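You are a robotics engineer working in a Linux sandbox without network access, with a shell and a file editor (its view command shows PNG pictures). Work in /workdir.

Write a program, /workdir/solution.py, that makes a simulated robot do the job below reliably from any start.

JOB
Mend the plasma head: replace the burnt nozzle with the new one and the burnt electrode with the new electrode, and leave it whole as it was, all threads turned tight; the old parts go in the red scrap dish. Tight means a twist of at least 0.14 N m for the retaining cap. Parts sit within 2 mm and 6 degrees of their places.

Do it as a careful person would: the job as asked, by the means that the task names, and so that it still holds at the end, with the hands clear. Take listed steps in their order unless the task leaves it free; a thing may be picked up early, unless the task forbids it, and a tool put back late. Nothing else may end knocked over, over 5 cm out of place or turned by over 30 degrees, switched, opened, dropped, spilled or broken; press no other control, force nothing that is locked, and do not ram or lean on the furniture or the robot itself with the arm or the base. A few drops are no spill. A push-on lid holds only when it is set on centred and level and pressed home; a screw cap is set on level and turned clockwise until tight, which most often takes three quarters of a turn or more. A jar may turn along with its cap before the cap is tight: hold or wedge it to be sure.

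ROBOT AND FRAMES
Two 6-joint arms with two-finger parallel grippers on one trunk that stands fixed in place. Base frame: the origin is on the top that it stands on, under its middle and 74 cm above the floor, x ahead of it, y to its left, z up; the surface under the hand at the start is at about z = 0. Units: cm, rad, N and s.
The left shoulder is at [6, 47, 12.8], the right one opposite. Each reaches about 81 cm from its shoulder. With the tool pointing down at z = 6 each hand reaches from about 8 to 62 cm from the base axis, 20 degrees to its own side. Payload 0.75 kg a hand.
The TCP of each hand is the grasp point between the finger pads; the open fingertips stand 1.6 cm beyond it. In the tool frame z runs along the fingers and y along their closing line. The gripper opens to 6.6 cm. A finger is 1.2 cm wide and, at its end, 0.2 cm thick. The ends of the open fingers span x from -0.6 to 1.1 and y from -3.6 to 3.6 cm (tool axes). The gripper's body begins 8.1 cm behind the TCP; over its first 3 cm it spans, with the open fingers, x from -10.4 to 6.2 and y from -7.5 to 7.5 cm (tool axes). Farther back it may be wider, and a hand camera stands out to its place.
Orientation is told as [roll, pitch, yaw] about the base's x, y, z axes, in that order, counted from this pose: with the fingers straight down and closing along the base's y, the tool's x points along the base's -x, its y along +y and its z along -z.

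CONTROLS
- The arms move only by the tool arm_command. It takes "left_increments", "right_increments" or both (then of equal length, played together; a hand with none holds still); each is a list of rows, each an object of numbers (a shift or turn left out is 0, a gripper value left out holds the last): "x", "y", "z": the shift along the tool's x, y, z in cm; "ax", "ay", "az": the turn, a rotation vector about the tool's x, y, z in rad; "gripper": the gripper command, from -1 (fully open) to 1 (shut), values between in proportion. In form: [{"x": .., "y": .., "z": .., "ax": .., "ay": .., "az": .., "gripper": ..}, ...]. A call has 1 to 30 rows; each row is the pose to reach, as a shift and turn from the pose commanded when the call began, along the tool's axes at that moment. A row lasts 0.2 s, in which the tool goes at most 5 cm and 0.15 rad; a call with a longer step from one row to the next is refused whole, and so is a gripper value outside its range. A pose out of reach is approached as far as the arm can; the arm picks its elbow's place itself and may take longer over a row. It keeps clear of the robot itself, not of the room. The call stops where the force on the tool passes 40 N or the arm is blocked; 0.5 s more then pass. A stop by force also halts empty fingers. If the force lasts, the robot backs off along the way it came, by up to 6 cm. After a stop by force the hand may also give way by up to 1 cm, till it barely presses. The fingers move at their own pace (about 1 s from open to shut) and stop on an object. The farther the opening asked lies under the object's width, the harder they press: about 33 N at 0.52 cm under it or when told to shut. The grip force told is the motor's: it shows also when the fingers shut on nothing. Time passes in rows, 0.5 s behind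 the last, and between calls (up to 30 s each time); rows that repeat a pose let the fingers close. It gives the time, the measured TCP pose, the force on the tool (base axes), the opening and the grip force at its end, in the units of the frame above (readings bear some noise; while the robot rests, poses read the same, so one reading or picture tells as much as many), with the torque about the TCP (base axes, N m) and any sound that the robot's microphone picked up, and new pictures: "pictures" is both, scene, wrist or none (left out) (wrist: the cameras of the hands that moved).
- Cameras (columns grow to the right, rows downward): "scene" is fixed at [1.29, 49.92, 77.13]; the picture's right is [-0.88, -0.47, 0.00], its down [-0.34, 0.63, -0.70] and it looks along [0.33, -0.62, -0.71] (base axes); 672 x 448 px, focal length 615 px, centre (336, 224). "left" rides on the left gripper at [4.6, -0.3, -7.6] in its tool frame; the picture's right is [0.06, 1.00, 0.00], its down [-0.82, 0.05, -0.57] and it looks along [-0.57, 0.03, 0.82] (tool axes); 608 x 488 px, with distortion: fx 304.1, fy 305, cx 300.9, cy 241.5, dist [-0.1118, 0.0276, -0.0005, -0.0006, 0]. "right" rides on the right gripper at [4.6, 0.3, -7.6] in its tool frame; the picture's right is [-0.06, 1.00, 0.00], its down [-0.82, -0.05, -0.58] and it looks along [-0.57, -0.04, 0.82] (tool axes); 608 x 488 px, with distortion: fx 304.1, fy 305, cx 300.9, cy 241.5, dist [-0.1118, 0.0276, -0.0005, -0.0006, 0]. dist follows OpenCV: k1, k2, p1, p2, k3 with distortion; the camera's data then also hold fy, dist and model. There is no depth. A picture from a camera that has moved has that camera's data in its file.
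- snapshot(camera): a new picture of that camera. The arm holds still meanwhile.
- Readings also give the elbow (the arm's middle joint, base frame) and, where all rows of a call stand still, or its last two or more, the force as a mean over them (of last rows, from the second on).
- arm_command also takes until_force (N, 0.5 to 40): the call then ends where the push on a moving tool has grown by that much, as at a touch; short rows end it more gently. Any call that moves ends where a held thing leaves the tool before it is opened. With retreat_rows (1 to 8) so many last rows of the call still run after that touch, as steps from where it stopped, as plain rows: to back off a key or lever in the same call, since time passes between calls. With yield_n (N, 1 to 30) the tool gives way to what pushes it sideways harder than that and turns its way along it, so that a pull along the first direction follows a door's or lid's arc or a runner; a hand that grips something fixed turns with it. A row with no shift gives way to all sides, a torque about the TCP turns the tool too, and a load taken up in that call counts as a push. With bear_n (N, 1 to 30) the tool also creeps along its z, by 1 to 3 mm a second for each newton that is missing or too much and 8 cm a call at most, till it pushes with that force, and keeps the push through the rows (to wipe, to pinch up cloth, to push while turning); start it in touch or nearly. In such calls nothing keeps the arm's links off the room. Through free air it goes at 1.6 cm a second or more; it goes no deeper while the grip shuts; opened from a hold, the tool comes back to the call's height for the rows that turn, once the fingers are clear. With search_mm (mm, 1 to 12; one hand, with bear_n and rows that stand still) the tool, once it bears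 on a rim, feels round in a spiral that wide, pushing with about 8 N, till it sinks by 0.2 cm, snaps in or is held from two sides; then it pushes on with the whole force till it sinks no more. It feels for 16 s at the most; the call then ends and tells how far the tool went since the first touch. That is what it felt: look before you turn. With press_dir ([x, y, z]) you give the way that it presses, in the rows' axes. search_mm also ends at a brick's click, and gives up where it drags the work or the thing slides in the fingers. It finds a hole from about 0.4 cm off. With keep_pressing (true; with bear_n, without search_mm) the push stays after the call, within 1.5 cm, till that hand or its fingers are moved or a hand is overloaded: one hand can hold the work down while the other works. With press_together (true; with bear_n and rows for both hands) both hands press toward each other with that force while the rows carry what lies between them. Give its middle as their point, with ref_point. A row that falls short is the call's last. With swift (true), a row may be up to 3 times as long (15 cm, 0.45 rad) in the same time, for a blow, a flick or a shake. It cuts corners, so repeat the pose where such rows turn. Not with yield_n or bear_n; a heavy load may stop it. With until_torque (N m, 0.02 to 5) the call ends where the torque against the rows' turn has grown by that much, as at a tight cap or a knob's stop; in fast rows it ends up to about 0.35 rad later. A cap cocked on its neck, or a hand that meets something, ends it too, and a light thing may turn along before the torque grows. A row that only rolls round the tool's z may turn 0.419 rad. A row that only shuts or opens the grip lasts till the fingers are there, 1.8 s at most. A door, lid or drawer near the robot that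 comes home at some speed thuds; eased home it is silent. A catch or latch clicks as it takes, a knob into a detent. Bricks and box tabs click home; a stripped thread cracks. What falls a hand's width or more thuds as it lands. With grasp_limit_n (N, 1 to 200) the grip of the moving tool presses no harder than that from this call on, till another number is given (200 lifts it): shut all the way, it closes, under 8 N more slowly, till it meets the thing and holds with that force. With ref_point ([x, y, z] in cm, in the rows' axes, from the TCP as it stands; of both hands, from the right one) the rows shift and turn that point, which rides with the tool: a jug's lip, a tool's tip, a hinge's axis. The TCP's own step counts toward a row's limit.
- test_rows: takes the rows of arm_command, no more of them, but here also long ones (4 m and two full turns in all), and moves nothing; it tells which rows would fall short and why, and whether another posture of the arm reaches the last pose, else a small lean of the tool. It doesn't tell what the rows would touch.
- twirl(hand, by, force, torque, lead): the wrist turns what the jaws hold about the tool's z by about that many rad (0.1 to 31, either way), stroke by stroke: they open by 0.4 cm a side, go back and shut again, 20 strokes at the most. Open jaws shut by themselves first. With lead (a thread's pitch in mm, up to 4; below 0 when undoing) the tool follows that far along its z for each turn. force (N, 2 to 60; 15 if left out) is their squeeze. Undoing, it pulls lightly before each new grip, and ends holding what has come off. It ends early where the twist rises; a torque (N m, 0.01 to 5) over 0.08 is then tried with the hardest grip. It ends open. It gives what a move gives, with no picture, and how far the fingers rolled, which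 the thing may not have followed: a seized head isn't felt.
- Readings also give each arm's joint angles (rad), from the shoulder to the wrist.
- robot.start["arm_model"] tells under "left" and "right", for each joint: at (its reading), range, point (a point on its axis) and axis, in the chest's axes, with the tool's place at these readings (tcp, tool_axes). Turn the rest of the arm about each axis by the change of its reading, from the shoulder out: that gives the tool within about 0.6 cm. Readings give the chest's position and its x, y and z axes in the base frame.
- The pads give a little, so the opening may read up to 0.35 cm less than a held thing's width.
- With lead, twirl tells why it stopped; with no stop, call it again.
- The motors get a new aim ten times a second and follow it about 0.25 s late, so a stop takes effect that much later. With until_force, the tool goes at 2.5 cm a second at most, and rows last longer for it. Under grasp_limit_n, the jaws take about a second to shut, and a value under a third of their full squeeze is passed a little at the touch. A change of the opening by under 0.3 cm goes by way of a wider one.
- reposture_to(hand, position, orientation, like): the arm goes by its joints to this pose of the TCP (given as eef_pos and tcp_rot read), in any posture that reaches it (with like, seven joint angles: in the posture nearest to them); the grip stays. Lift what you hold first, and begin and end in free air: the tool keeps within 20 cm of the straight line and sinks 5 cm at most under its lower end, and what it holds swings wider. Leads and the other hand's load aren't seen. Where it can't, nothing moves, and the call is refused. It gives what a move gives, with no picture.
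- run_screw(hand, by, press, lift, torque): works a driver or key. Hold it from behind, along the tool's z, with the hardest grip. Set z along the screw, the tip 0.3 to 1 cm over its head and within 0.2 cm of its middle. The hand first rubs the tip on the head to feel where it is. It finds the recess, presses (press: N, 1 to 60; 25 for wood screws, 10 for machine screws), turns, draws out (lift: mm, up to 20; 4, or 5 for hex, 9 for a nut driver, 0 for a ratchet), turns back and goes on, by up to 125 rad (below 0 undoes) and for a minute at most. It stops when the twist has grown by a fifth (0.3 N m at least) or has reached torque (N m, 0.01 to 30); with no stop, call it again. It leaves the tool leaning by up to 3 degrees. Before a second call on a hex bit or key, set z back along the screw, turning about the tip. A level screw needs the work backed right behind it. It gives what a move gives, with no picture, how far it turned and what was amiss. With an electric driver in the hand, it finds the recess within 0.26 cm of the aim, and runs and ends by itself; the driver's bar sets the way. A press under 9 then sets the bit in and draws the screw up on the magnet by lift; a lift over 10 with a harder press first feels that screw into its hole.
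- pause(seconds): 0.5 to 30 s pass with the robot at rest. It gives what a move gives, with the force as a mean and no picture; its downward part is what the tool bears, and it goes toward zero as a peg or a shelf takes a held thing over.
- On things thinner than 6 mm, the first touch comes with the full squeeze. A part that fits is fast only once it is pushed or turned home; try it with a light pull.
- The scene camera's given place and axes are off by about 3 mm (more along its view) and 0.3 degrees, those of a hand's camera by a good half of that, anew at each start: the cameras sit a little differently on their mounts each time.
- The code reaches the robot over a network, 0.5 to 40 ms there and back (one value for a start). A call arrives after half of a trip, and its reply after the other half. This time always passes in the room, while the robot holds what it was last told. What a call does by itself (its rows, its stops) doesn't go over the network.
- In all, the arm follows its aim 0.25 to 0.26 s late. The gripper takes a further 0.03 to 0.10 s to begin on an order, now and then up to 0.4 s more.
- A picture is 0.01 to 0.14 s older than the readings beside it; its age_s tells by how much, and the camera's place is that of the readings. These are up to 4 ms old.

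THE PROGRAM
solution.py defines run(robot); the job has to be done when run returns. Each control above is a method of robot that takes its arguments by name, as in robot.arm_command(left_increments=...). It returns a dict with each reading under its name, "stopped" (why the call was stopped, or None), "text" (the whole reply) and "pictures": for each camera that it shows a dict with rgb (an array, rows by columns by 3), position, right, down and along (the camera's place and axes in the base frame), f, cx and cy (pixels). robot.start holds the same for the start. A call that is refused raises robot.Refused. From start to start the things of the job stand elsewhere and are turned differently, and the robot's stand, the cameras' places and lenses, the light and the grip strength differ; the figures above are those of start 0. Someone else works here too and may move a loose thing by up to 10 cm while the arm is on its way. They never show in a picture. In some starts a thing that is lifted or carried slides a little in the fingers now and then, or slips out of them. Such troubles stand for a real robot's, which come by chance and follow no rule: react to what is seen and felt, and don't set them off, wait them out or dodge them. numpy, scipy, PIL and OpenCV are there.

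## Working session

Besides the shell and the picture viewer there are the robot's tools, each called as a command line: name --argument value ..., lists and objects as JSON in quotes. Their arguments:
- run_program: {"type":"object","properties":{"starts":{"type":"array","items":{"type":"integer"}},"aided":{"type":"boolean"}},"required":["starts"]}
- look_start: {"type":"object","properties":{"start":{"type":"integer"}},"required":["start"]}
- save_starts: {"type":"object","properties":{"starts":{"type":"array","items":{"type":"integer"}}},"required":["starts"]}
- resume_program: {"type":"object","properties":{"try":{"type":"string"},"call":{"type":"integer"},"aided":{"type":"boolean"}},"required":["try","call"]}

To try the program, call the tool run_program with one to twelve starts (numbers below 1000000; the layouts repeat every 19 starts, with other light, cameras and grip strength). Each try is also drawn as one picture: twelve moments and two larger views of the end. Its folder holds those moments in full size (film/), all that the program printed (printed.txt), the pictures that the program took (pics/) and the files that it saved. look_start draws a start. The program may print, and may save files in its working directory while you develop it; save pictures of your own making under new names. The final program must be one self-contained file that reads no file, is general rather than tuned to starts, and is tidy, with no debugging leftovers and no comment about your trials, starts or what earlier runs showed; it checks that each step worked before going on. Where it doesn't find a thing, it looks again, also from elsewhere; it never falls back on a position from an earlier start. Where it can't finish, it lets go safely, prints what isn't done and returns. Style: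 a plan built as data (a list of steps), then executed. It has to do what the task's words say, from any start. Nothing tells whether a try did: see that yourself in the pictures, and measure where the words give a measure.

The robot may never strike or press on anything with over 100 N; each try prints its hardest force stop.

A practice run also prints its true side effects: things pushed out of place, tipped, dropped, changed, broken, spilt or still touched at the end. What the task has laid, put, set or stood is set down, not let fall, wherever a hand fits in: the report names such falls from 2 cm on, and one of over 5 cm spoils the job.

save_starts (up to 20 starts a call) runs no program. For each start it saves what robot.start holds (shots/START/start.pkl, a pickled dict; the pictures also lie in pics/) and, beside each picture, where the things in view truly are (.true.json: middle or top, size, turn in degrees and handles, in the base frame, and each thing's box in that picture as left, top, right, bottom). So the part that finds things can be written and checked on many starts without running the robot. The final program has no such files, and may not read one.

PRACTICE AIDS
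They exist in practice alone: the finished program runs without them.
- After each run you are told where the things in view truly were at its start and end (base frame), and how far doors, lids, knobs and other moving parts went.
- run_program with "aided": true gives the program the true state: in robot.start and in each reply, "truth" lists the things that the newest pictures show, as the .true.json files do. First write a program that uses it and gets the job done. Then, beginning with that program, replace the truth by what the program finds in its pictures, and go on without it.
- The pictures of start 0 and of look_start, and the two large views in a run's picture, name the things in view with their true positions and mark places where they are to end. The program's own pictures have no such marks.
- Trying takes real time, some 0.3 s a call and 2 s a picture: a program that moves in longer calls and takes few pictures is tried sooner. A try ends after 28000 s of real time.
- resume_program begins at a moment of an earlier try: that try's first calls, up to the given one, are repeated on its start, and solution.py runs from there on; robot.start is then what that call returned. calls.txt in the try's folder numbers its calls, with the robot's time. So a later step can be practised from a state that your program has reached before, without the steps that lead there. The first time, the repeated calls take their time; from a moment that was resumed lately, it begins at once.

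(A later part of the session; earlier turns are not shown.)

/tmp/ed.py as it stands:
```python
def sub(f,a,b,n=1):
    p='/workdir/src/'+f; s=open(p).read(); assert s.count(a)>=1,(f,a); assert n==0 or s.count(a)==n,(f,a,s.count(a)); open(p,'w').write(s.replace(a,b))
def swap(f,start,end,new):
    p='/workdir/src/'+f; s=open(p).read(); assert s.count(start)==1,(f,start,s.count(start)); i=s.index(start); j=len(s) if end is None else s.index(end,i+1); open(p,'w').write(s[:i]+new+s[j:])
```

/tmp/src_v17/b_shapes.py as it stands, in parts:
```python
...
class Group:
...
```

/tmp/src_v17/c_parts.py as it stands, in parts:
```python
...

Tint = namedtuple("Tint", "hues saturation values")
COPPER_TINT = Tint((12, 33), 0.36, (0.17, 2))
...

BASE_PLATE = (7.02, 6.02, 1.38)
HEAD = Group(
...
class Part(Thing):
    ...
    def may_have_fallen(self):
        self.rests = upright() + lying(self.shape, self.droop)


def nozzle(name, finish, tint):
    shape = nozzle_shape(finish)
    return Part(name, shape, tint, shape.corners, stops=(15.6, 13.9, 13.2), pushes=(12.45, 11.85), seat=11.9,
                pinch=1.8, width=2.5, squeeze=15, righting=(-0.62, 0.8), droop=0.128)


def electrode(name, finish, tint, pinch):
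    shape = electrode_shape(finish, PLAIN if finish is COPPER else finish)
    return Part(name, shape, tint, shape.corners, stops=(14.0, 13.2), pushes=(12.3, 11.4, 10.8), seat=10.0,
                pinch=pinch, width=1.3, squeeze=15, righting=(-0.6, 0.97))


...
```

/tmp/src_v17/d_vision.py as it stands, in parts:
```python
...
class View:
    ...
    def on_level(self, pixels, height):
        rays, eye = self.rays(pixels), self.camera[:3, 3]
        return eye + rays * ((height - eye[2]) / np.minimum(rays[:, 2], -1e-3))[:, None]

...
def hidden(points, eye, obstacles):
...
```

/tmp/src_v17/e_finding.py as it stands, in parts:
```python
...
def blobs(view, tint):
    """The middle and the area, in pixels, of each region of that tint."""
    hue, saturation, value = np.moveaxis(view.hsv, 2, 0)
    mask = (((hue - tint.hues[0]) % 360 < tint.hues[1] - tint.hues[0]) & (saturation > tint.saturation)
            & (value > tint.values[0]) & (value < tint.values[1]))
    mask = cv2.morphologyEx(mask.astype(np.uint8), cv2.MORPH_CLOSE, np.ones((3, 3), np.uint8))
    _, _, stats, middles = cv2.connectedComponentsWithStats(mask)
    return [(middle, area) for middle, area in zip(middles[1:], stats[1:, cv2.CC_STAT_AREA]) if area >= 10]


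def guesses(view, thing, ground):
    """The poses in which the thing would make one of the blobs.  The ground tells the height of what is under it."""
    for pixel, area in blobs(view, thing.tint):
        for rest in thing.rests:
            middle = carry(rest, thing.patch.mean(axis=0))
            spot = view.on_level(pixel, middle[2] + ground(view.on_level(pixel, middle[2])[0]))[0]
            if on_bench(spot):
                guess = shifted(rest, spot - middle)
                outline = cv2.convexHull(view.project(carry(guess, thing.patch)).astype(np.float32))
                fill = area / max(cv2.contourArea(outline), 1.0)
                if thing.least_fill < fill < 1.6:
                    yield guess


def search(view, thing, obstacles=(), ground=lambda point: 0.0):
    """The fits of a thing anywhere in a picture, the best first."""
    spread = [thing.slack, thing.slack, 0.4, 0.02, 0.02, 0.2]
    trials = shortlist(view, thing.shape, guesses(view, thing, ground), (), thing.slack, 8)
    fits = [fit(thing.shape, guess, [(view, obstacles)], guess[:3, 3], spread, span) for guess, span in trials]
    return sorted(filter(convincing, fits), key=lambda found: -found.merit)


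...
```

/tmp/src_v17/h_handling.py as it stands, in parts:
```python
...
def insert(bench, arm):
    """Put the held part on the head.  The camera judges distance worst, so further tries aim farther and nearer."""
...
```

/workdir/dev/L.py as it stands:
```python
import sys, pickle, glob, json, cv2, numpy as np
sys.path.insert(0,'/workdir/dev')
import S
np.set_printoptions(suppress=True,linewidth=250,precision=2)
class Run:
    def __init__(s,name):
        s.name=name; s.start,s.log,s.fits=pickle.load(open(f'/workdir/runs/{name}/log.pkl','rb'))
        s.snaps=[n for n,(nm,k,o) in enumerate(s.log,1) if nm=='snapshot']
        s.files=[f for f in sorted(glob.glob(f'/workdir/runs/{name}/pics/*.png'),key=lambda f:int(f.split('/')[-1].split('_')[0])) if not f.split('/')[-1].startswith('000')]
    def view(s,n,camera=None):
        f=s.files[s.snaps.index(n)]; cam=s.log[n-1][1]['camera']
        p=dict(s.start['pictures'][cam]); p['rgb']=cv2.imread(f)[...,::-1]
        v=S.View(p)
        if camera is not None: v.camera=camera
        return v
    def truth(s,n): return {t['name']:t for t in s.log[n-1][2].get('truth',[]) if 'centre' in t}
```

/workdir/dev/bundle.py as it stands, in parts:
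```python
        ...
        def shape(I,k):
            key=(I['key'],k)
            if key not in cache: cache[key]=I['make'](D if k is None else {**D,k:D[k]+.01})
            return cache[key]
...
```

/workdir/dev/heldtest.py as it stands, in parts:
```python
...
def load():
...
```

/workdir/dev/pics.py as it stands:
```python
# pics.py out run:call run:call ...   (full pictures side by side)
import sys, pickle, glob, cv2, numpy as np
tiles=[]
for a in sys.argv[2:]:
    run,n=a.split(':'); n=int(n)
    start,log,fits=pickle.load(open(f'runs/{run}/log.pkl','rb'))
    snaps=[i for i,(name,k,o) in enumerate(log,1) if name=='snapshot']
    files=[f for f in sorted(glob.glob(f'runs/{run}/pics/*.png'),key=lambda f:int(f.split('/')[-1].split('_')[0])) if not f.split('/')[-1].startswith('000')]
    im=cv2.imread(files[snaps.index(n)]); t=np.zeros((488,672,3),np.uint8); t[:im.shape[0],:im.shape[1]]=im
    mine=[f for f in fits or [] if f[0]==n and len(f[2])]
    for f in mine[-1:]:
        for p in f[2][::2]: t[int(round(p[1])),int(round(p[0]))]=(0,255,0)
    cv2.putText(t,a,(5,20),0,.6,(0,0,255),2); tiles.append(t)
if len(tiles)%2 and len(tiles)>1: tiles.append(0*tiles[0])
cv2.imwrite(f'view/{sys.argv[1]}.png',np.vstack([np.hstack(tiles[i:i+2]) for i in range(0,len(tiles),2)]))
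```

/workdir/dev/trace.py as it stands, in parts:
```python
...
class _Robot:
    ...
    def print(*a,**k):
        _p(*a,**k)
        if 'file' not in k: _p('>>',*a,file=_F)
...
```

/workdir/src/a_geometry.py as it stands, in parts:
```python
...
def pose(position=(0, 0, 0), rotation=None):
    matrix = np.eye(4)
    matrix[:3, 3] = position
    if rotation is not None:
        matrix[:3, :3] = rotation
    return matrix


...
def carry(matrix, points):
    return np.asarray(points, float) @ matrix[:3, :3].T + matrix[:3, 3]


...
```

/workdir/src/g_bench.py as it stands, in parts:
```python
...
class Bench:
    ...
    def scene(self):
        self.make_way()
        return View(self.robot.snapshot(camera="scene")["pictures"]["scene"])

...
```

```bash
cd /workdir && sed -n 121,160p runs/028_start61/trace.txt | cut -c1-220; cat dev/S.py
```

```text
== put the burnt nozzle in the dish
 65 t106 l n9 move<travel<approach<pick_up [34.18 10.18 19.96] F [8.8, -13.1, 4.8] Tz -0.03 w 4.7
 66 snapshot left 
      fit fitted<_rough_head<see_head 0.83/378 at [33.92 10.49 -0.19] tilt 0.2 moved [-0.02 -0.01 -0.18]
      fit see_head<sight 0.91/274 at [33.92 10.49 -0.18] tilt 0.2 moved [ 0.05 -0.04  0.01]
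      fit fitted<see_mounted<_sm 0.66/101 at [33.89 10.43 11.82] tilt 0.3 moved [-0.02  0.01 -0.08]
      mounted burnt nozzle True [-0.01 -0.02 11.82] tilt 0.3 sight<approach
 67 t108 l n3 move<settle<close_in<pick_up [34.14 10.17 18.03] F [8.9, -10.5, 4.7] Tz 0.0 w 4.7
 68 snapshot left 
      fit see_head<sight 0.89/265 at [33.92 10.42  0.17] tilt 0.1 moved [-0.01  0.03  0.17]
      fit fitted<see_mounted<_sm 0.64/98 at [33.88 10.45 11.94] tilt 0.2 moved [-0.   -0.    0.12]
      mounted burnt nozzle True [-0.   -0.02 11.94] tilt 0.2 sight<close_in
 69 t109 l n3 move<settle<close_in<pick_up [34.08 10.07 15.37] F [1.5, -1.1, 4.6] Tz 0.02 w 4.7
 70 snapshot left sr[33.8,10.4,11.4]/0
      fit see_head<sight 0.91/253 at [33.86 10.45  0.04] tilt 0.1 moved [-0.03 -0.01  0.04]
      fit fitted<see_mounted<_sm 0.70/105 at [33.86 10.43 11.95] tilt 0.6 moved [0.   0.   0.01]
      mounted burnt nozzle True [ 0.01 -0.01 11.95] tilt 0.6 sight<close_in
 71 t110 l n1 move<settle<close_in<pick_up [34.05 10.19 14.83] F [9.3, -11.1, 2.9] Tz 0.0 w 4.7
 72 t112 l n5 shut<shut_on<grasp<pick_up [34.06 10.14 14.83] F [-2.6, 2.2, -0.5] Tz -0.04 w 2.44
 73 t113 l n5 move<lift<pick_up<fetch [34.05 10.12 15.76] F [-0.3, -0.1, -6.9] Tz 0.01 w 2.44
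 74 t116 l n10 move<lift<pick_up<fetch [34.07 10.12 20.35] F [-8.6, 12.2, -6.8] Tz -0.01 w 2.44
 75 t118 l n13 move<travel<bring<scrap [33.97 26.09 19.47] F [-0.6, 1.2, -5.4] Tz -0.01 w 0.0 heard: thud stopped in row 11 (left hand): the held thing left the tool; the commanded pose is now the measured one
>> Trying to put the burnt nozzle in the dish: the burnt nozzle has slipped out of the fingers.
 76 t120 l n3 release<withdraw<recover<carry_out [34.05 26.   20.22] F [0.8, -1.0, -4.9] Tz 0.01 w 1.98
 77 t121 l n4 move<withdraw<recover<carry_out [33.94 25.98 25.73] F [0.5, -0.3, -6.7] Tz -0.01 w 1.98
 79 t123 l n4 move<travel<stand_off<_look_round [30.75 22.86 22.86] F [1.1, -0.8, 3.0] Tz 0.0 w 6.59
 80 snapshot left bn[28.9,31.9,1.7]/97 be[33.8,10.4,12.3]/0
      spot burnt nozzle 0.60/59 middle [37.68  0.84  1.26] axis [-0.57  0.81 -0.13] TRUE ([28.9, 31.9, 1.7], 97, 72.0) 1.0s
 81 t125 l n1 move<travel<stand_off<_look_round [31.04 22.78 22.93] F [-7.6, 6.0, -4.6] Tz 0.0 w 6.59
 82 snapshot left 
      spot burnt nozzle 0.53/52 middle [37.7   0.81  1.21] axis [-0.55  0.83 -0.13] TRUE ([28.9, 31.9, 1.7], 97, 72.0) 1.1s
 83 t128 l n11 move<travel<go_home<make_way [31.9  45.05 25.98] F [1.3, -0.9, -5.5] Tz 0.03 w 6.59
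 84 t133 r n19 move<travel<stand_off<_look_round [28.    5.2  23.36] F [-5.7, -15.4, -6.1] Tz -0.01 w 6.61
 85 snapshot right 
      spot burnt nozzle 0.91/41 middle [39.9  15.66  1.27] axis [-0.3  -0.94 -0.13] TRUE ([28.9, 31.9, 1.7], 97, 72.0) 1.1s
== put the burnt nozzle in the dish
 86 t138 r n19 move<travel<go_home<make_way [ 31.94 -44.93  26.02] F [-6.2, 0.3, -6.3] Tz -0.04 w 6.61
 87 snapshot scene 
>> Trying to put the burnt nozzle in the dish: there is no way to set the burnt nozzle aside.
== put the burnt nozzle in the dish
import glob as _g
exec(''.join(open(f).read() for f in sorted(_g.glob('/workdir/src/*.py'))))
```

```bash
cd /workdir && python3 dev/pics.py a 028_start61:80 028_start61:82 028_start61:85 028_start61:87
```

```text
(no output)
```

View /workdir/view/a.png

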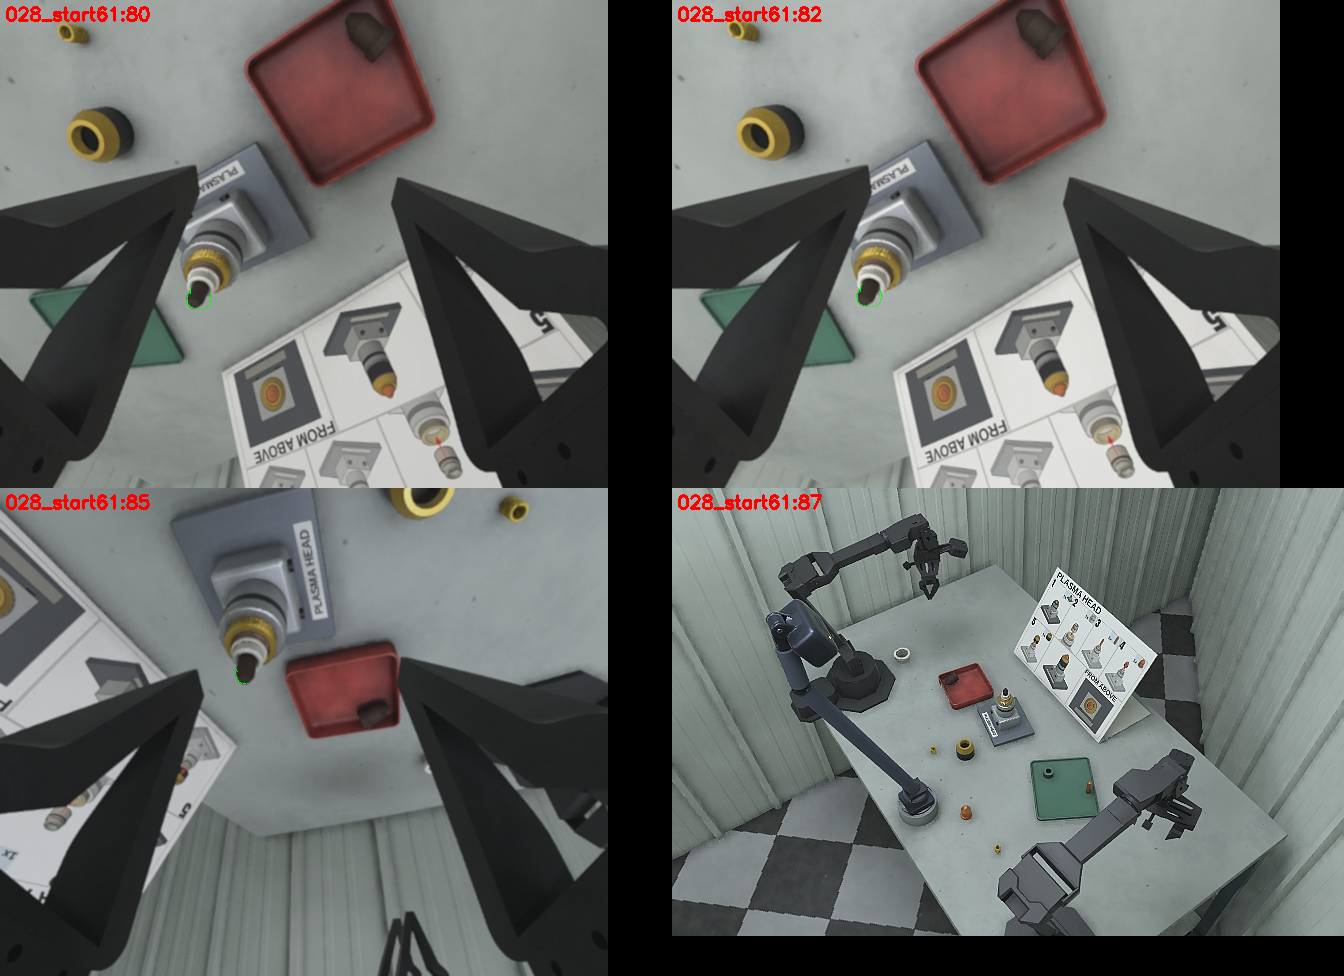

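```bash
cd /workdir && for f in runs/0{1[4-9],2[0-9]}_start*/trace.txt; do if grep -q "slipped" $f; then echo "$f: $(grep -c '>> Trying' $f) troubles; $(grep '>> Trying' $f | head -3 | sed 's/>> Trying to //; s/.*: the //' | tr '\n' ';' | cut -c1-150) $(grep -A14 slipped $f | grep -o 'TRUE.*' | head -1) $(tail -3 $f | grep '>>' | cut -c1-30)"; fi; done; python3 - <<'E'
import json,glob
f=sorted(glob.glob('/workdir/shots/*/pics/*scene.true.json'))[0]
d=json.load(open(f)); 
for t in (d if isinstance(d,list) else d.get('things',d)): print({k:v for k,v in t.items() if k!='box'})
E
```

```text
runs/014_start10/trace.txt: 9 troubles; burnt electrode has slipped out of the fingers.;burnt electrode is not where it was.;retaining cap has slipped out of the fingers.;  >> Not done: put the cap on; s
runs/014_start13/trace.txt: 14 troubles; burnt nozzle is not where it was.;burnt electrode has slipped out of the fingers.;burnt electrode is not where it was.;  >> Not done: put the cap on; s
runs/014_start15/trace.txt: 7 troubles; burnt electrode has slipped out of the fingers.;burnt electrode is not where it was.;burnt electrode is nowhere to be seen.;  >> Not done: put the burnt ele
runs/014_start26/trace.txt: 7 troubles; burnt nozzle has slipped out of the fingers.;burnt nozzle is not where it was.;burnt nozzle is not where it was.;  >> Not done: put the burnt noz
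runs/014_start28/trace.txt: 2 troubles; burnt electrode has slipped out of the fingers.;retaining cap is not where it was.;  >> The head is mended.
runs/014_start4/trace.txt: 4 troubles; burnt electrode is not between the fingers as it should be.;burnt electrode has slipped out of the fingers.;burnt electrode is not between the fingers  >> The head is mended.
runs/016_start21/trace.txt: 1 troubles; burnt nozzle has slipped out of the fingers.;  >> The head is mended.
runs/016_start26/trace.txt: 3 troubles; burnt electrode is not where it was.;right arm cannot reach that far.;new nozzle has slipped out of the fingers.; TRUE ([24.6, -4.4, 2.0], 0, -129.0) 1.2s >> The head is mended.
runs/017_start24/trace.txt: 1 troubles; new electrode has slipped out of the fingers.; TRUE ([17.1, -9.4, 0.7], 90, -101.0) 0.8s >> The head is mended.
runs/017_start26/trace.txt: 1 troubles; retaining cap has slipped out of the fingers.;  >> The head is mended.
runs/017_start36/trace.txt: 2 troubles; new nozzle has slipped out of the fingers.;retaining cap has slipped out of the fingers.; TRUE ([28.2, -27.3, 2.5], 0, -127.0) 1.1s >> The head is mended.
runs/020_start26/trace.txt: 2 troubles; burnt nozzle has slipped out of the fingers.;burnt electrode has slipped out of the fingers.;  >> The head is mended.
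runs/020_start38/trace.txt: 2 troubles; burnt electrode has slipped out of the fingers.;new nozzle has slipped out of the fingers.; TRUE ([32.8, -30.8, 1.8], 97, -70.0) 1.3s >> The head is mended.
runs/020_start39/trace.txt: 1 troubles; burnt electrode has slipped out of the fingers.;  >> The head is mended.
runs/023_start49/trace.txt: 1 troubles; new electrode has slipped out of the fingers.; TRUE ([37.0, -27.4, 1.2], 90, 47.0) 0.4s >> The head is mended.
runs/028_start61/trace.txt: 7 troubles; burnt nozzle has slipped out of the fingers.;put the burnt nozzle in the dish: there is no way to set the burnt nozzle aside.;put the burnt nozzle in  TRUE ([28.9, 31.9, 1.7], 97, 72.0) 1.0s >> Not done: put the burnt noz
runs/028_start65/trace.txt: 1 troubles; burnt electrode has slipped out of the fingers.;  >> The head is mended.
{'name': 'plasma head', 'centre': [30.6, -2.8, 5.6], 'size': [14.0, 12.0, 11.2], 'yaw': -59.0, 'tilt': 0, 'foot_top_z': [0.0, 11.2]}
{'name': 'new electrode', 'centre': [34.3, -27.9, 2.8], 'size': [1.3, 1.3, 4.6], 'yaw': -148.0, 'tilt': 0, 'foot_top_z': [0.5, 5.1]}
{'name': 'new nozzle', 'centre': [20.1, -20.7, 2.0], 'size': [3.0, 3.0, 4.0], 'yaw': 42.0, 'tilt': 0, 'foot_top_z': [0.0, 4.0]}
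{'name': 'retaining cap', 'centre': [30.6, -2.8, 12.3], 'size': [4.9, 4.9, 4.4], 'yaw': -59.0, 'tilt': 0, 'foot_top_z': [10.1, 14.5]}
{'name': 'burnt nozzle', 'centre': [30.6, -2.8, 13.9], 'size': [3.0, 3.0, 4.0], 'yaw': -59.0, 'tilt': 0, 'foot_top_z': [11.9, 15.9]}
{'name': 'red scrap dish', 'top': [30.1, 19.6, 0.4], 'size': [11.6, 11.6], 'yaw': -83.0}
{'name': 'head leaflet', 'centre': [51.6, 8.1, 13.3], 'size': [42.0, 19.3, 26.5], 'yaw': -92.0, 'tilt': 0, 'foot_top_z': [0.0, 26.5]}
{'name': 'red scrap dish', 'centre': [30.1, 19.6, 1.4], 'size': [13.0, 13.0, 2.8], 'yaw': -83.0, 'tilt': 0, 'foot_top_z': [0.0, 2.8]}
{'name': 'green spares tray', 'centre': [36.2, -28.0, 1.2], 'size': [18.0, 16.0, 2.3], 'yaw': -94.0, 'tilt': 0, 'foot_top_z': [0.0, 2.3]}
{'name': 'die spring', 'centre': [12.0, 3.0, 1.1], 'size': [1.4, 1.4, 2.2], 'yaw': -85.0, 'tilt': 0, 'foot_top_z': [0.0, 2.2]}
{'name': 'die spring', 'centre': [10.0, -31.0, 1.1], 'size': [1.4, 1.4, 2.2], 'yaw': -99.0, 'tilt': 0, 'foot_top_z': [0.0, 2.2]}
{'name': 'insulating bush', 'centre': [22.0, 39.0, 1.3], 'size': [5.0, 5.0, 2.6], 'yaw': -94.0, 'tilt': 0, 'foot_top_z': [0.0, 2.6]}
```

```bash
cd /workdir && grep -A12 "slipped" runs/023_start49/trace.txt | cut -c1-170; grep -A6 "== put the new electrode in" runs/028_start60/trace.txt | cut -c1-120; grep -n "see_loose" runs/028_start60/trace.txt | head -20 | cut -c1-150
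```

```text
>> Trying to put the new electrode in: the new electrode has slipped out of the fingers.
131 t187 r n3 release<withdraw<recover<carry_out [ 39.34 -29.5   21.65] F [7.4, 4.2, 2.9] Tz 0.02 w 2.0
132 t188 r n4 move<withdraw<recover<carry_out [ 39.28 -29.66  25.91] F [-8.3, -4.3, -5.7] Tz 0.0 w 2.0
134 t191 r n8 move<travel<stand_off<_look_round [ 36.   -30.96  23.22] F [-4.8, -3.6, -2.8] Tz 0.03 w 6.61
135 snapshot right ne[37.0,-27.4,1.2]/90
      spot new electrode 1.00/136 middle [ 36.77 -27.29   0.63] axis [-0.74  0.67  0.  ] TRUE ([37.0, -27.4, 1.2], 90, 47.0) 0.4s
== put the new electrode in
136 t194 r n9 move<travel<go_home<make_way [ 31.88 -45.    26.13] F [8.0, 1.0, 3.3] Tz -0.02 w 6.61
137 snapshot scene 
138 t205 r n30 move<travel<approach<pick_up [ 35.43 -25.96  15.16] F [1.3, 0.9, 4.2] Tz -0.07 w 2.58
139 t206 r n4 move<travel<approach<pick_up [ 35.41 -26.03   8.12] F [2.3, 2.2, 4.2] Tz -0.11 w 2.58
140 snapshot right 
      spot new electrode 0.96/182 middle [ 36.78 -27.87   0.7 ] axis [-0.73  0.68  0.  ] TRUE ([37.0, -27.4, 1.2], 90, 47.0) 1.3sgrep: runs/028_start60/trace.txt: No such file or directory
grep: runs/028_start60/trace.txt: No such file or directory
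```

```bash
cd /workdir && python3 dev/pics.py a 023_start49:135 023_start49:140; sed -n '/^140 snap/,/^175/p' runs/023_start49/trace.txt | cut -c1-170
```

```text
140 snapshot right 
      spot new electrode 0.96/182 middle [ 36.78 -27.87   0.7 ] axis [-0.73  0.68  0.  ] TRUE ([37.0, -27.4, 1.2], 90, 47.0) 1.3s
      fit see_loose<sight<approach 0.96/182 at [ 38.47 -29.43   0.7 ] tilt 90.0 moved [-0.    0.    0.01]
141 t209 r n4 move<settle<close_in<pick_up [ 35.43 -26.58   4.32] F [0.8, 2.1, 4.2] Tz -0.16 w 2.58
142 snapshot right 
      fit see_loose<sight<close_in 0.85/162 at [ 38.47 -29.41   0.81] tilt 90.0 moved [-0.    0.02  0.11]
143 t210 r n3 move<settle<close_in<pick_up [ 35.5  -26.68   2.3 ] F [0.2, 1.2, 4.7] Tz -0.14 w 2.58
144 snapshot right 
      fit see_loose<sight<close_in 0.86/154 at [ 38.47 -29.43   0.87] tilt 90.1 moved [ 0.01 -0.02  0.06]
145 t211 r n1 move<settle<close_in<pick_up [ 35.48 -26.72   1.85] F [1.0, 2.0, 4.4] Tz -0.13 w 2.58
146 t212 r n5 shut<shut_on<grasp<pick_up [ 35.46 -26.72   1.81] F [1.4, 3.0, 0.5] Tz -0.09 w 1.19
147 t214 r n5 move<lift<pick_up<set_aside [ 35.45 -26.69   2.91] F [0.2, -0.6, -7.7] Tz 0.15 w 1.19
148 t215 r n4 move<lift<pick_up<set_aside [ 35.42 -26.69   4.72] F [0.6, -0.7, -7.6] Tz 0.16 w 1.19
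149 t222 r n30 move<travel<bring<set_aside [23.89 -6.83 22.01] F [0.3, 0.1, 3.9] Tz -0.06 w 1.19
150 t225 r n15 move<travel<bring<set_aside [20.04 -0.17  7.01] F [0.4, 2.5, 3.0] Tz -0.22 w 1.19
151 t226 r n2 move<settle<set_down<set_aside [20.12 -0.17  4.9 ] F [-1.4, 2.7, 2.9] Tz -0.22 w 1.19
152 t227 r n2 move<set_down<set_aside<fetch [20.14 -0.19  4.23] F [-0.3, 1.3, 4.2] Tz -0.21 w 1.19
153 t228 r n1 move<set_down<set_aside<fetch [20.14 -0.21  4.  ] F [0.4, 3.2, 3.8] Tz -0.22 w 1.19
154 t228 r n1 move<set_down<set_aside<fetch [20.17 -0.19  3.87] F [-1.4, 1.5, 5.1] Tz -0.25 w 1.19
155 t229 r n2 move<set_down<set_aside<fetch [20.16 -0.14  3.87] F [0.7, -9.6, 7.7] Tz 0.07 w 1.19
156 t230 r n3 release<let_go<set_down<set_aside [20.14 -0.25  3.56] F [0.9, -0.7, -2.3] Tz 0.13 w 3.5
157 t232 r n4 move<let_go<set_down<set_aside [20.16 -0.28  7.1 ] F [1.2, 0.2, -5.4] Tz 0.19 w 3.5
158 t237 r n25 move<travel<stand_off<set_aside [19.82 -3.69 23.04] F [-2.9, -10.4, -6.3] Tz 0.01 w 6.6
159 snapshot right ne[20.8,0.8,2.3]/0
      spot new electrode 0.95/139 middle [20.67  0.71  1.91] axis [-0.   -0.02  1.  ] TRUE ([20.8, 0.8, 2.3], 0, -135.0) 1.2s
      fit see_loose<set_aside<fetch 0.98/144 at [20.71  0.85 -0.65] tilt 1.8 moved [ 0.03  0.1  -0.26]
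160 t242 r n13 move<travel<approach<pick_up [20.64  0.79 10.15] F [0.9, 2.9, 3.5] Tz 0.01 w 3.49
161 snapshot right 
      spot new electrode 0.93/146 middle [20.86  0.53  2.4 ] axis [-0.    0.01  1.  ] TRUE ([20.8, 0.8, 2.3], 0, -135.0) 1.5s
      fit see_loose<sight<approach 0.93/146 at [20.86  0.51  0.08] tilt 0.6 moved [ 0.   -0.   -0.01]
162 t245 r n4 move<settle<close_in<pick_up [20.9   0.51  6.98] F [0.5, 2.0, 3.3] Tz 0.05 w 3.49
163 snapshot right 
      fit see_loose<sight<close_in 0.95/147 at [20.85  0.51  0.09] tilt 0.3 moved [-0.01 -0.    0.01]
164 t246 r n2 move<settle<close_in<pick_up [20.81  0.56  4.97] F [0.8, 2.7, 4.1] Tz 0.02 w 3.49
165 snapshot right 
      fit see_loose<sight<close_in 0.96/158 at [20.86  0.54  0.09] tilt 0.3 moved [ 0.01  0.03 -0.  ]
166 t247 r n1 move<settle<close_in<pick_up [20.79  0.55  4.46] F [0.3, 2.1, 3.0] Tz 0.02 w 3.49
167 t247 r n1 move<settle<close_in<pick_up [20.81  0.65  4.4 ] F [-2.3, -4.9, 1.4] Tz 0.01 w 3.49
168 t249 r n5 shut<shut_on<grasp<pick_up [20.82  0.65  4.42] F [1.1, 2.5, -0.1] Tz 0.01 w 1.19
169 t250 r n5 move<lift<pick_up<fetch [20.81  0.61  5.57] F [-0.8, -1.3, -6.3] Tz -0.03 w 1.19
170 t252 r n4 move<lift<pick_up<fetch [20.81  0.53  7.33] F [-0.9, 0.0, -6.9] Tz 0.01 w 1.2
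171 t255 r n14 move<travel<bring<fit_part [33.02 -1.75 19.32] F [9.1, 15.9, 4.3] Tz -0.01 w 1.2
172 snapshot right ne[33.0,-1.6,17.2]/0
      fit fitted<_rough_head<see_head 0.85/315 at [33.79 -1.15  0.02] tilt 0.0 moved [ 0.14 -0.4   0.02]
      fit see_head<insert 0.93/308 at [33.79 -1.15  0.02] tilt 0.0 moved [ 0. -0. -0.]
      held True 0.62/170 foot-head [-0.78 -0.68 14.98] tilt 0.8 slid [-0.02 -0.04  2.9 ] ERR [ 0.02 -0.05  0.08] 0 0.7s
173 t257 r n2 move<settle<line_up<insert [33.72 -1.26 18.24] F [-8.2, -11.5, -4.2] Tz -0.01 w 1.2
174 t258 r n1 move<settle<line_up<insert [33.84 -1.22 18.26] F [-8.5, -12.7, -5.1] Tz -0.02 w 1.2
175 snapshot right ne[33.8,-1.1,16.2]/0
```

View /workdir/view/a.png

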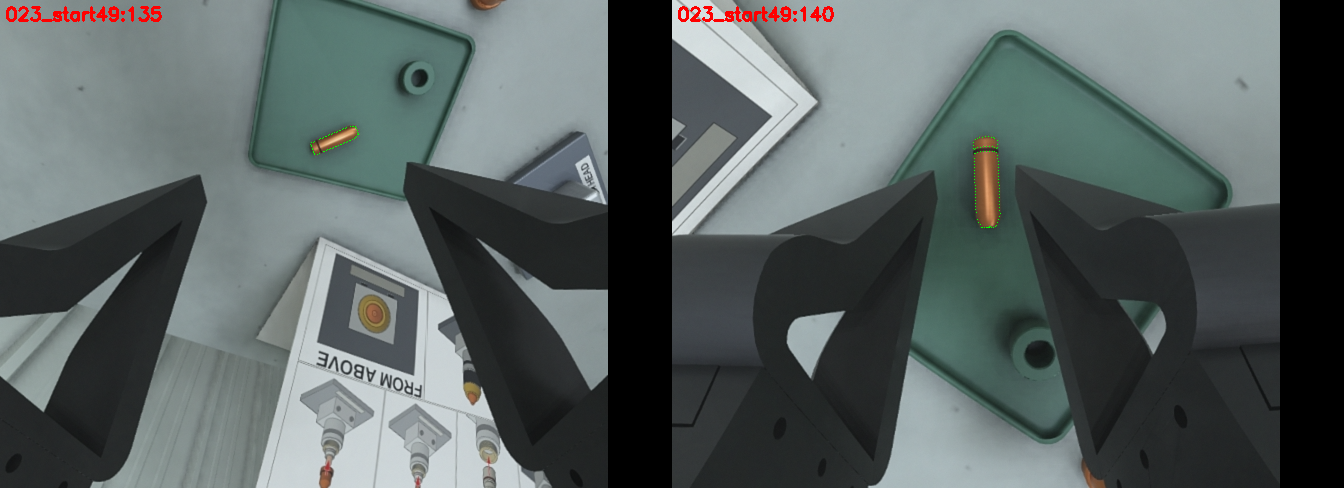

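```bash
cd /workdir && cat > dev/burnt.py <<'E'
import sys; sys.path.insert(0,'/workdir/dev')
from L import *
import os
rows=[]
for d in sorted(glob.glob('/workdir/runs/02[038]_start*')):
    try: r=Run(d.split('/')[-1])
    except Exception as e: continue
    fs=[f for f in r.fits if f[1].startswith('see_loose<scrap') and len(f[2])>20]
    # the last fit of each scrap step is the part itself
    for f in fs:
        n,_,pix,place,cam=f[:5]
        hull=cv2.convexHull(pix.astype(np.float32)); area=cv2.contourArea(hull)
        v=r.view(n,cam)
        m=np.zeros(v.hsv.shape[:2],np.uint8); cv2.fillConvexPoly(m,hull.astype(np.int32),1)
        h=v.hsv[cv2.erode(m,np.ones((7,7),np.uint8))>0]
        if not len(h): continue
        hue=(h[:,0]+180)%360-180
        if np.median(h[:,1])>0.5 or np.median(h[:,2])>0.35:
            dk=h[h[:,2]<0.3]
            if len(dk)>30: print(d[-11:],n,'DISH dark px',len(dk),'sat',np.percentile(dk[:,1],[2,10,50]),'hue',np.percentile((dk[:,0]+180)%360-180,[10,50,90]))
        else: print(d[-11:],n,'part',len(h),'hue',np.percentile(hue,[10,50,90]),'sat',np.percentile(h[:,1],[5,50,90,97]),'val',np.percentile(h[:,2],[5,50,95]))
E
python3 dev/burnt.py > /tmp/burnt.txt; grep part /tmp/burnt.txt | awk 'NR%2==0' | head -28; grep DISH /tmp/burnt.txt | awk 'NR%5==0' | head -24
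```

```text
020_start24 125 part 1805 hue [-2.26  8.02 15.52] sat [0.05 0.24 0.28 0.3 ] val [0.15 0.17 0.19]
020_start26 146 part 1053 hue [ 7.84 13.39 21.11] sat [0.04 0.3  0.33 0.34] val [0.15 0.17 0.19]
020_start31 169 part 1863 hue [ 4.8  11.98 18.52] sat [0.08 0.25 0.3  0.33] val [0.14 0.16 0.19]
020_start32 125 part 1200 hue [ 6.17 13.24 20.6 ] sat [0.03 0.27 0.3  0.32] val [0.17 0.19 0.22]
020_start38 141 part 1429 hue [ 5.42 12.51 20.05] sat [0.04 0.25 0.3  0.32] val [0.14 0.16 0.18]
020_start39 140 part 1077 hue [ 2.19 11.2  18.55] sat [0.03 0.27 0.32 0.33] val [0.16 0.17 0.2 ]
020_start40 124 part 1106 hue [ 0.03  9.82 16.77] sat [0.03 0.26 0.3  0.33] val [0.16 0.17 0.19]
020_start41 123 part 1114 hue [ 3.12 11.41 17.67] sat [0.03 0.27 0.31 0.32] val [0.17 0.19 0.23]
020_start42 112 part 1097 hue [ 0.05  8.47 16.35] sat [0.03 0.24 0.31 0.33] val [0.18 0.19 0.23]
020_start43 124 part 1791 hue [ 3.11 10.28 16.38] sat [0.06 0.24 0.28 0.3 ] val [0.14 0.17 0.2 ]
020_start44 121 part 1013 hue [ 5.15 12.1  21.46] sat [0.02 0.28 0.35 0.37] val [0.16 0.18 0.21]
020_start45 119 part 1049 hue [ 1.48  9.88 16.57] sat [0.03 0.28 0.33 0.34] val [0.17 0.18 0.2 ]
023_start48 113 part 1622 hue [ 4.44 10.7  17.04] sat [0.04 0.24 0.28 0.3 ] val [0.14 0.16 0.18]
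023_start49 117 part 1468 hue [ 4.17 11.25 17.09] sat [0.05 0.26 0.3  0.32] val [0.14 0.17 0.21]
023_start51 115 part 1233 hue [ 5.06 11.73 17.13] sat [0.03 0.28 0.31 0.32] val [0.16 0.18 0.2 ]
023_start52 114 part 1206 hue [-2.68  9.66 15.42] sat [0.03 0.25 0.3  0.32] val [0.16 0.18 0.2 ]
023_start53 114 part 981 hue [ 4.66 12.04 21.49] sat [0.03 0.28 0.34 0.37] val [0.16 0.18 0.2 ]
023_start54 104 part 1051 hue [-6.02  7.38 13.27] sat [0.05 0.25 0.29 0.3 ] val [0.2  0.21 0.23]
023_start55 113 part 1676 hue [ 5.07 11.45 17.52] sat [0.11 0.28 0.33 0.35] val [0.13 0.16 0.18]
023_start56 104 part 987 hue [-3.93  5.85 14.31] sat [0.03 0.24 0.28 0.3 ] val [0.15 0.17 0.19]
023_start57 114 part 1419 hue [ 7.89 14.28 19.56] sat [0.08 0.29 0.34 0.35] val [0.13 0.16 0.18]
023_start58 106 part 1060 hue [ 6.26 14.28 20.91] sat [0.03 0.29 0.34 0.35] val [0.17 0.18 0.21]
023_start59 106 part 1062 hue [ 6.27 13.55 19.02] sat [0.03 0.29 0.31 0.33] val [0.16 0.18 0.21]
023_start60 107 part 1010 hue [-5.6   8.83 14.38] sat [0.04 0.26 0.28 0.29] val [0.18 0.2  0.22]
8_start1012 115 part 1809 hue [-0.82  8.04 14.5 ] sat [0.1  0.26 0.3  0.33] val [0.12 0.15 0.18]
028_start62 122 part 1778 hue [ 2.6   9.71 15.14] sat [0.08 0.24 0.28 0.3 ] val [0.14 0.17 0.19]
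028_start63 110 part 1082 hue [ 6.09 12.08 21.45] sat [0.02 0.25 0.33 0.35] val [0.16 0.17 0.19]
028_start64 110 part 984 hue [-0.52  7.37 15.32] sat [0.03 0.25 0.3  0.33] val [0.17 0.18 0.19]
020_start26 98 DISH dark px 4411 sat [0.13 0.16 0.27] hue [ 2.7   8.6  19.17]
020_start31 135 DISH dark px 21901 sat [0.03 0.12 0.47] hue [ 1.78  4.28 19.89]
020_start32 116 DISH dark px 5575 sat [0.04 0.08 0.22] hue [ 0.36  5.99 19.03]
020_start38 134 DISH dark px 16218 sat [0.03 0.06 0.22] hue [-1.2   3.19 15.02]
020_start40 90 DISH dark px 4056 sat [0.12 0.16 0.46] hue [ 0.28  2.85 14.8 ]
020_start41 93 DISH dark px 16258 sat [0.02 0.04 0.21] hue [-2.91  4.86 17.98]
020_start42 103 DISH dark px 7532 sat [0.01 0.03 0.17] hue [-74.01   1.34  14.92]
020_start43 117 DISH dark px 14316 sat [0.03 0.06 0.22] hue [-8.    1.79 12.45]
020_start45 86 DISH dark px 6209 sat [0.04 0.1  0.19] hue [ 1.41 10.94 19.88]
023_start48 85 DISH dark px 17366 sat [0.03 0.09 0.28] hue [ 0.83  3.75 16.75]
023_start49 108 DISH dark px 5089 sat [0.07 0.17 0.28] hue [ 0.94  5.21 19.08]
023_start51 108 DISH dark px 18847 sat [0.02 0.04 0.14] hue [-3.76  4.16 16.48]
023_start53 79 DISH dark px 4054 sat [0.09 0.12 0.2 ] hue [ 1.5  10.13 19.49]
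023_start54 78 DISH dark px 15631 sat [0.02 0.04 0.19] hue [-65.88   0.66  11.43]
023_start55 104 DISH dark px 4669 sat [0.15 0.2  0.33] hue [ 1.82  6.47 18.79]
023_start56 98 DISH dark px 22652 sat [0.02 0.05 0.14] hue [-18.54   1.29  12.57]
023_start58 76 DISH dark px 3671 sat [0.1  0.15 0.23] hue [ 2.34 11.5  20.19]
023_start59 78 DISH dark px 18298 sat [0.04 0.08 0.25] hue [ 2.08  8.01 21.44]
023_start60 99 DISH dark px 7283 sat [0.01 0.03 0.16] hue [-48.01   1.06  14.78]
8_start1012 108 DISH dark px 15982 sat [0.02 0.04 0.26] hue [-13.29   1.92  11.39]
028_start63 79 DISH dark px 4342 sat [0.1  0.14 0.44] hue [ 1.61  4.06 18.7 ]
028_start64 83 DISH dark px 16391 sat [0.03 0.05 0.21] hue [-24.78   1.39  10.94]
028_start65 132 DISH dark px 4926 sat [0.14 0.2  0.31] hue [ 1.76  7.25 18.48]
028_start66 118 DISH dark px 17855 sat [0.02 0.05 0.12] hue [-11.87   2.87  16.7 ]
```

```bash
cd /workdir && cp -r src /tmp/src_v18 && cat > /tmp/e1.py <<'E'
import sys; sys.path.insert(0,'/tmp'); from ed import *
swap('c_parts.py','Tint = namedtuple','BASE_PLATE =','''Tint = namedtuple("Tint", "hues saturations values")
COPPER_TINT = Tint((12, 33), (0.36, 2), (0.17, 2))
BRASS_TINT = Tint((34, 54), (0.36, 2), (0.17, 2))
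RED_TINT = Tint((-14, 10), (0.33, 2), (0.17, 2))
BURNT_TINT = Tint((-30, 45), (0.08, 0.42), (0.04, 0.3))

''')
sub('e_finding.py','''    mask = (((hue - tint.hues[0]) % 360 < tint.hues[1] - tint.hues[0]) & (saturation > tint.saturation)
            & (value > tint.values[0]) & (value < tint.values[1]))
''','''    mask = (hue - tint.hues[0]) % 360 < tint.hues[1] - tint.hues[0]
    for channel, (low, high) in ((saturation, tint.saturations), (value, tint.values)):
        mask &= (low < channel) & (channel < high)
''')
sub('e_finding.py','''def guesses(view, thing, ground):
    """The poses in which the thing would make one of the blobs.  The ground tells the height of what is under it."""
    for pixel, area in blobs(view, thing.tint):
''','''def guesses(view, thing, obstacles, ground):
    """The poses in which the thing would make one of the blobs.  The ground tells the height of what is under it."""
    for pixel, area in blobs(view, thing.tint):
        ray = np.vstack([view.on_level(pixel, height) for height in (3, 9, 12)])
        if isinstance(thing, Part) and hidden(ray, view.camera[:3, 3], obstacles).any():
            continue
''')
sub('e_finding.py','guesses(view, thing, ground), (), thing.slack, 8)','guesses(view, thing, obstacles, ground), (), thing.slack, 8)')
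E
cat /tmp/ed.py; python3 /tmp/e1.py; cat > dev/t.py <<'E'
import sys; sys.path.insert(0,'/workdir/dev')
from L import *
r=Run('028_start61')
for n in (80,82,85):
    f=[f for f in r.fits if f[0]==n][0]; v=r.view(n,f[4])
    part=S.nozzle('bn',S.DARK,S.BURNT_TINT); part.may_have_fallen()
    head=[f for f in r.fits if f[0]==70 and 'see_head' in f[1]][0][3]
    el=S.electrode('be',S.DARK,S.BURNT_TINT,3.5)
    ob=[(S.Group(S.HEAD,S.SWIRL_RING,(el.shape,S.pose(10*S.UP))),head)]
    print(n,[(m.round(),a) for m,a in S.blobs(v,S.BURNT_TINT) if a>60])
    for x in S.search(v,part,ob,lambda p:0.4)[:4]: print('   %.2f/%d'%(x.share,x.count),S.carry(x.place,2*S.UP),x.place[:3,2])
E
python3 dev/t.py
```

```text
def sub(f,a,b,n=1):
    p='/workdir/src/'+f; s=open(p).read(); assert s.count(a)>=1,(f,a); assert n==0 or s.count(a)==n,(f,a,s.count(a)); open(p,'w').write(s.replace(a,b))
def swap(f,start,end,new):
    p='/workdir/src/'+f; s=open(p).read(); assert s.count(start)==1,(f,start,s.count(start)); i=s.index(start); j=len(s) if end is None else s.index(end,i+1); open(p,'w').write(s[:i]+new+s[j:])
80 [(array([366.,  31.]), np.int32(1808)), (array([117., 133.]), np.int32(95)), (array([ 88., 139.]), np.int32(99)), (array([198., 293.]), np.int32(337))]
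   0.77/104 [28.98 31.9   1.73] [-0.97 -0.21 -0.13]
   0.77/104 [28.98 31.9   1.73] [-0.97 -0.21 -0.13]
   0.77/103 [28.98 31.9   1.75] [-0.97 -0.21 -0.13]
82 [(array([364.,  28.]), np.int32(1851)), (array([113., 129.]), np.int32(100)), (array([ 86., 136.]), np.int32(96)), (array([313., 167.]), np.int32(113)), (array([196., 290.]), np.int32(338))]
   0.78/104 [29.03 31.91  1.75] [-0.97 -0.22 -0.13]
   0.78/104 [29.03 31.91  1.75] [-0.97 -0.21 -0.13]
   0.78/104 [29.03 31.91  1.76] [-0.97 -0.22 -0.13]
85 [(array([425.,   8.]), np.int32(230)), (array([331., 164.]), np.int32(338)), (array([246., 178.]), np.int32(420)), (array([399., 190.]), np.int32(73)), (array([373., 222.]), np.int32(495))]
```

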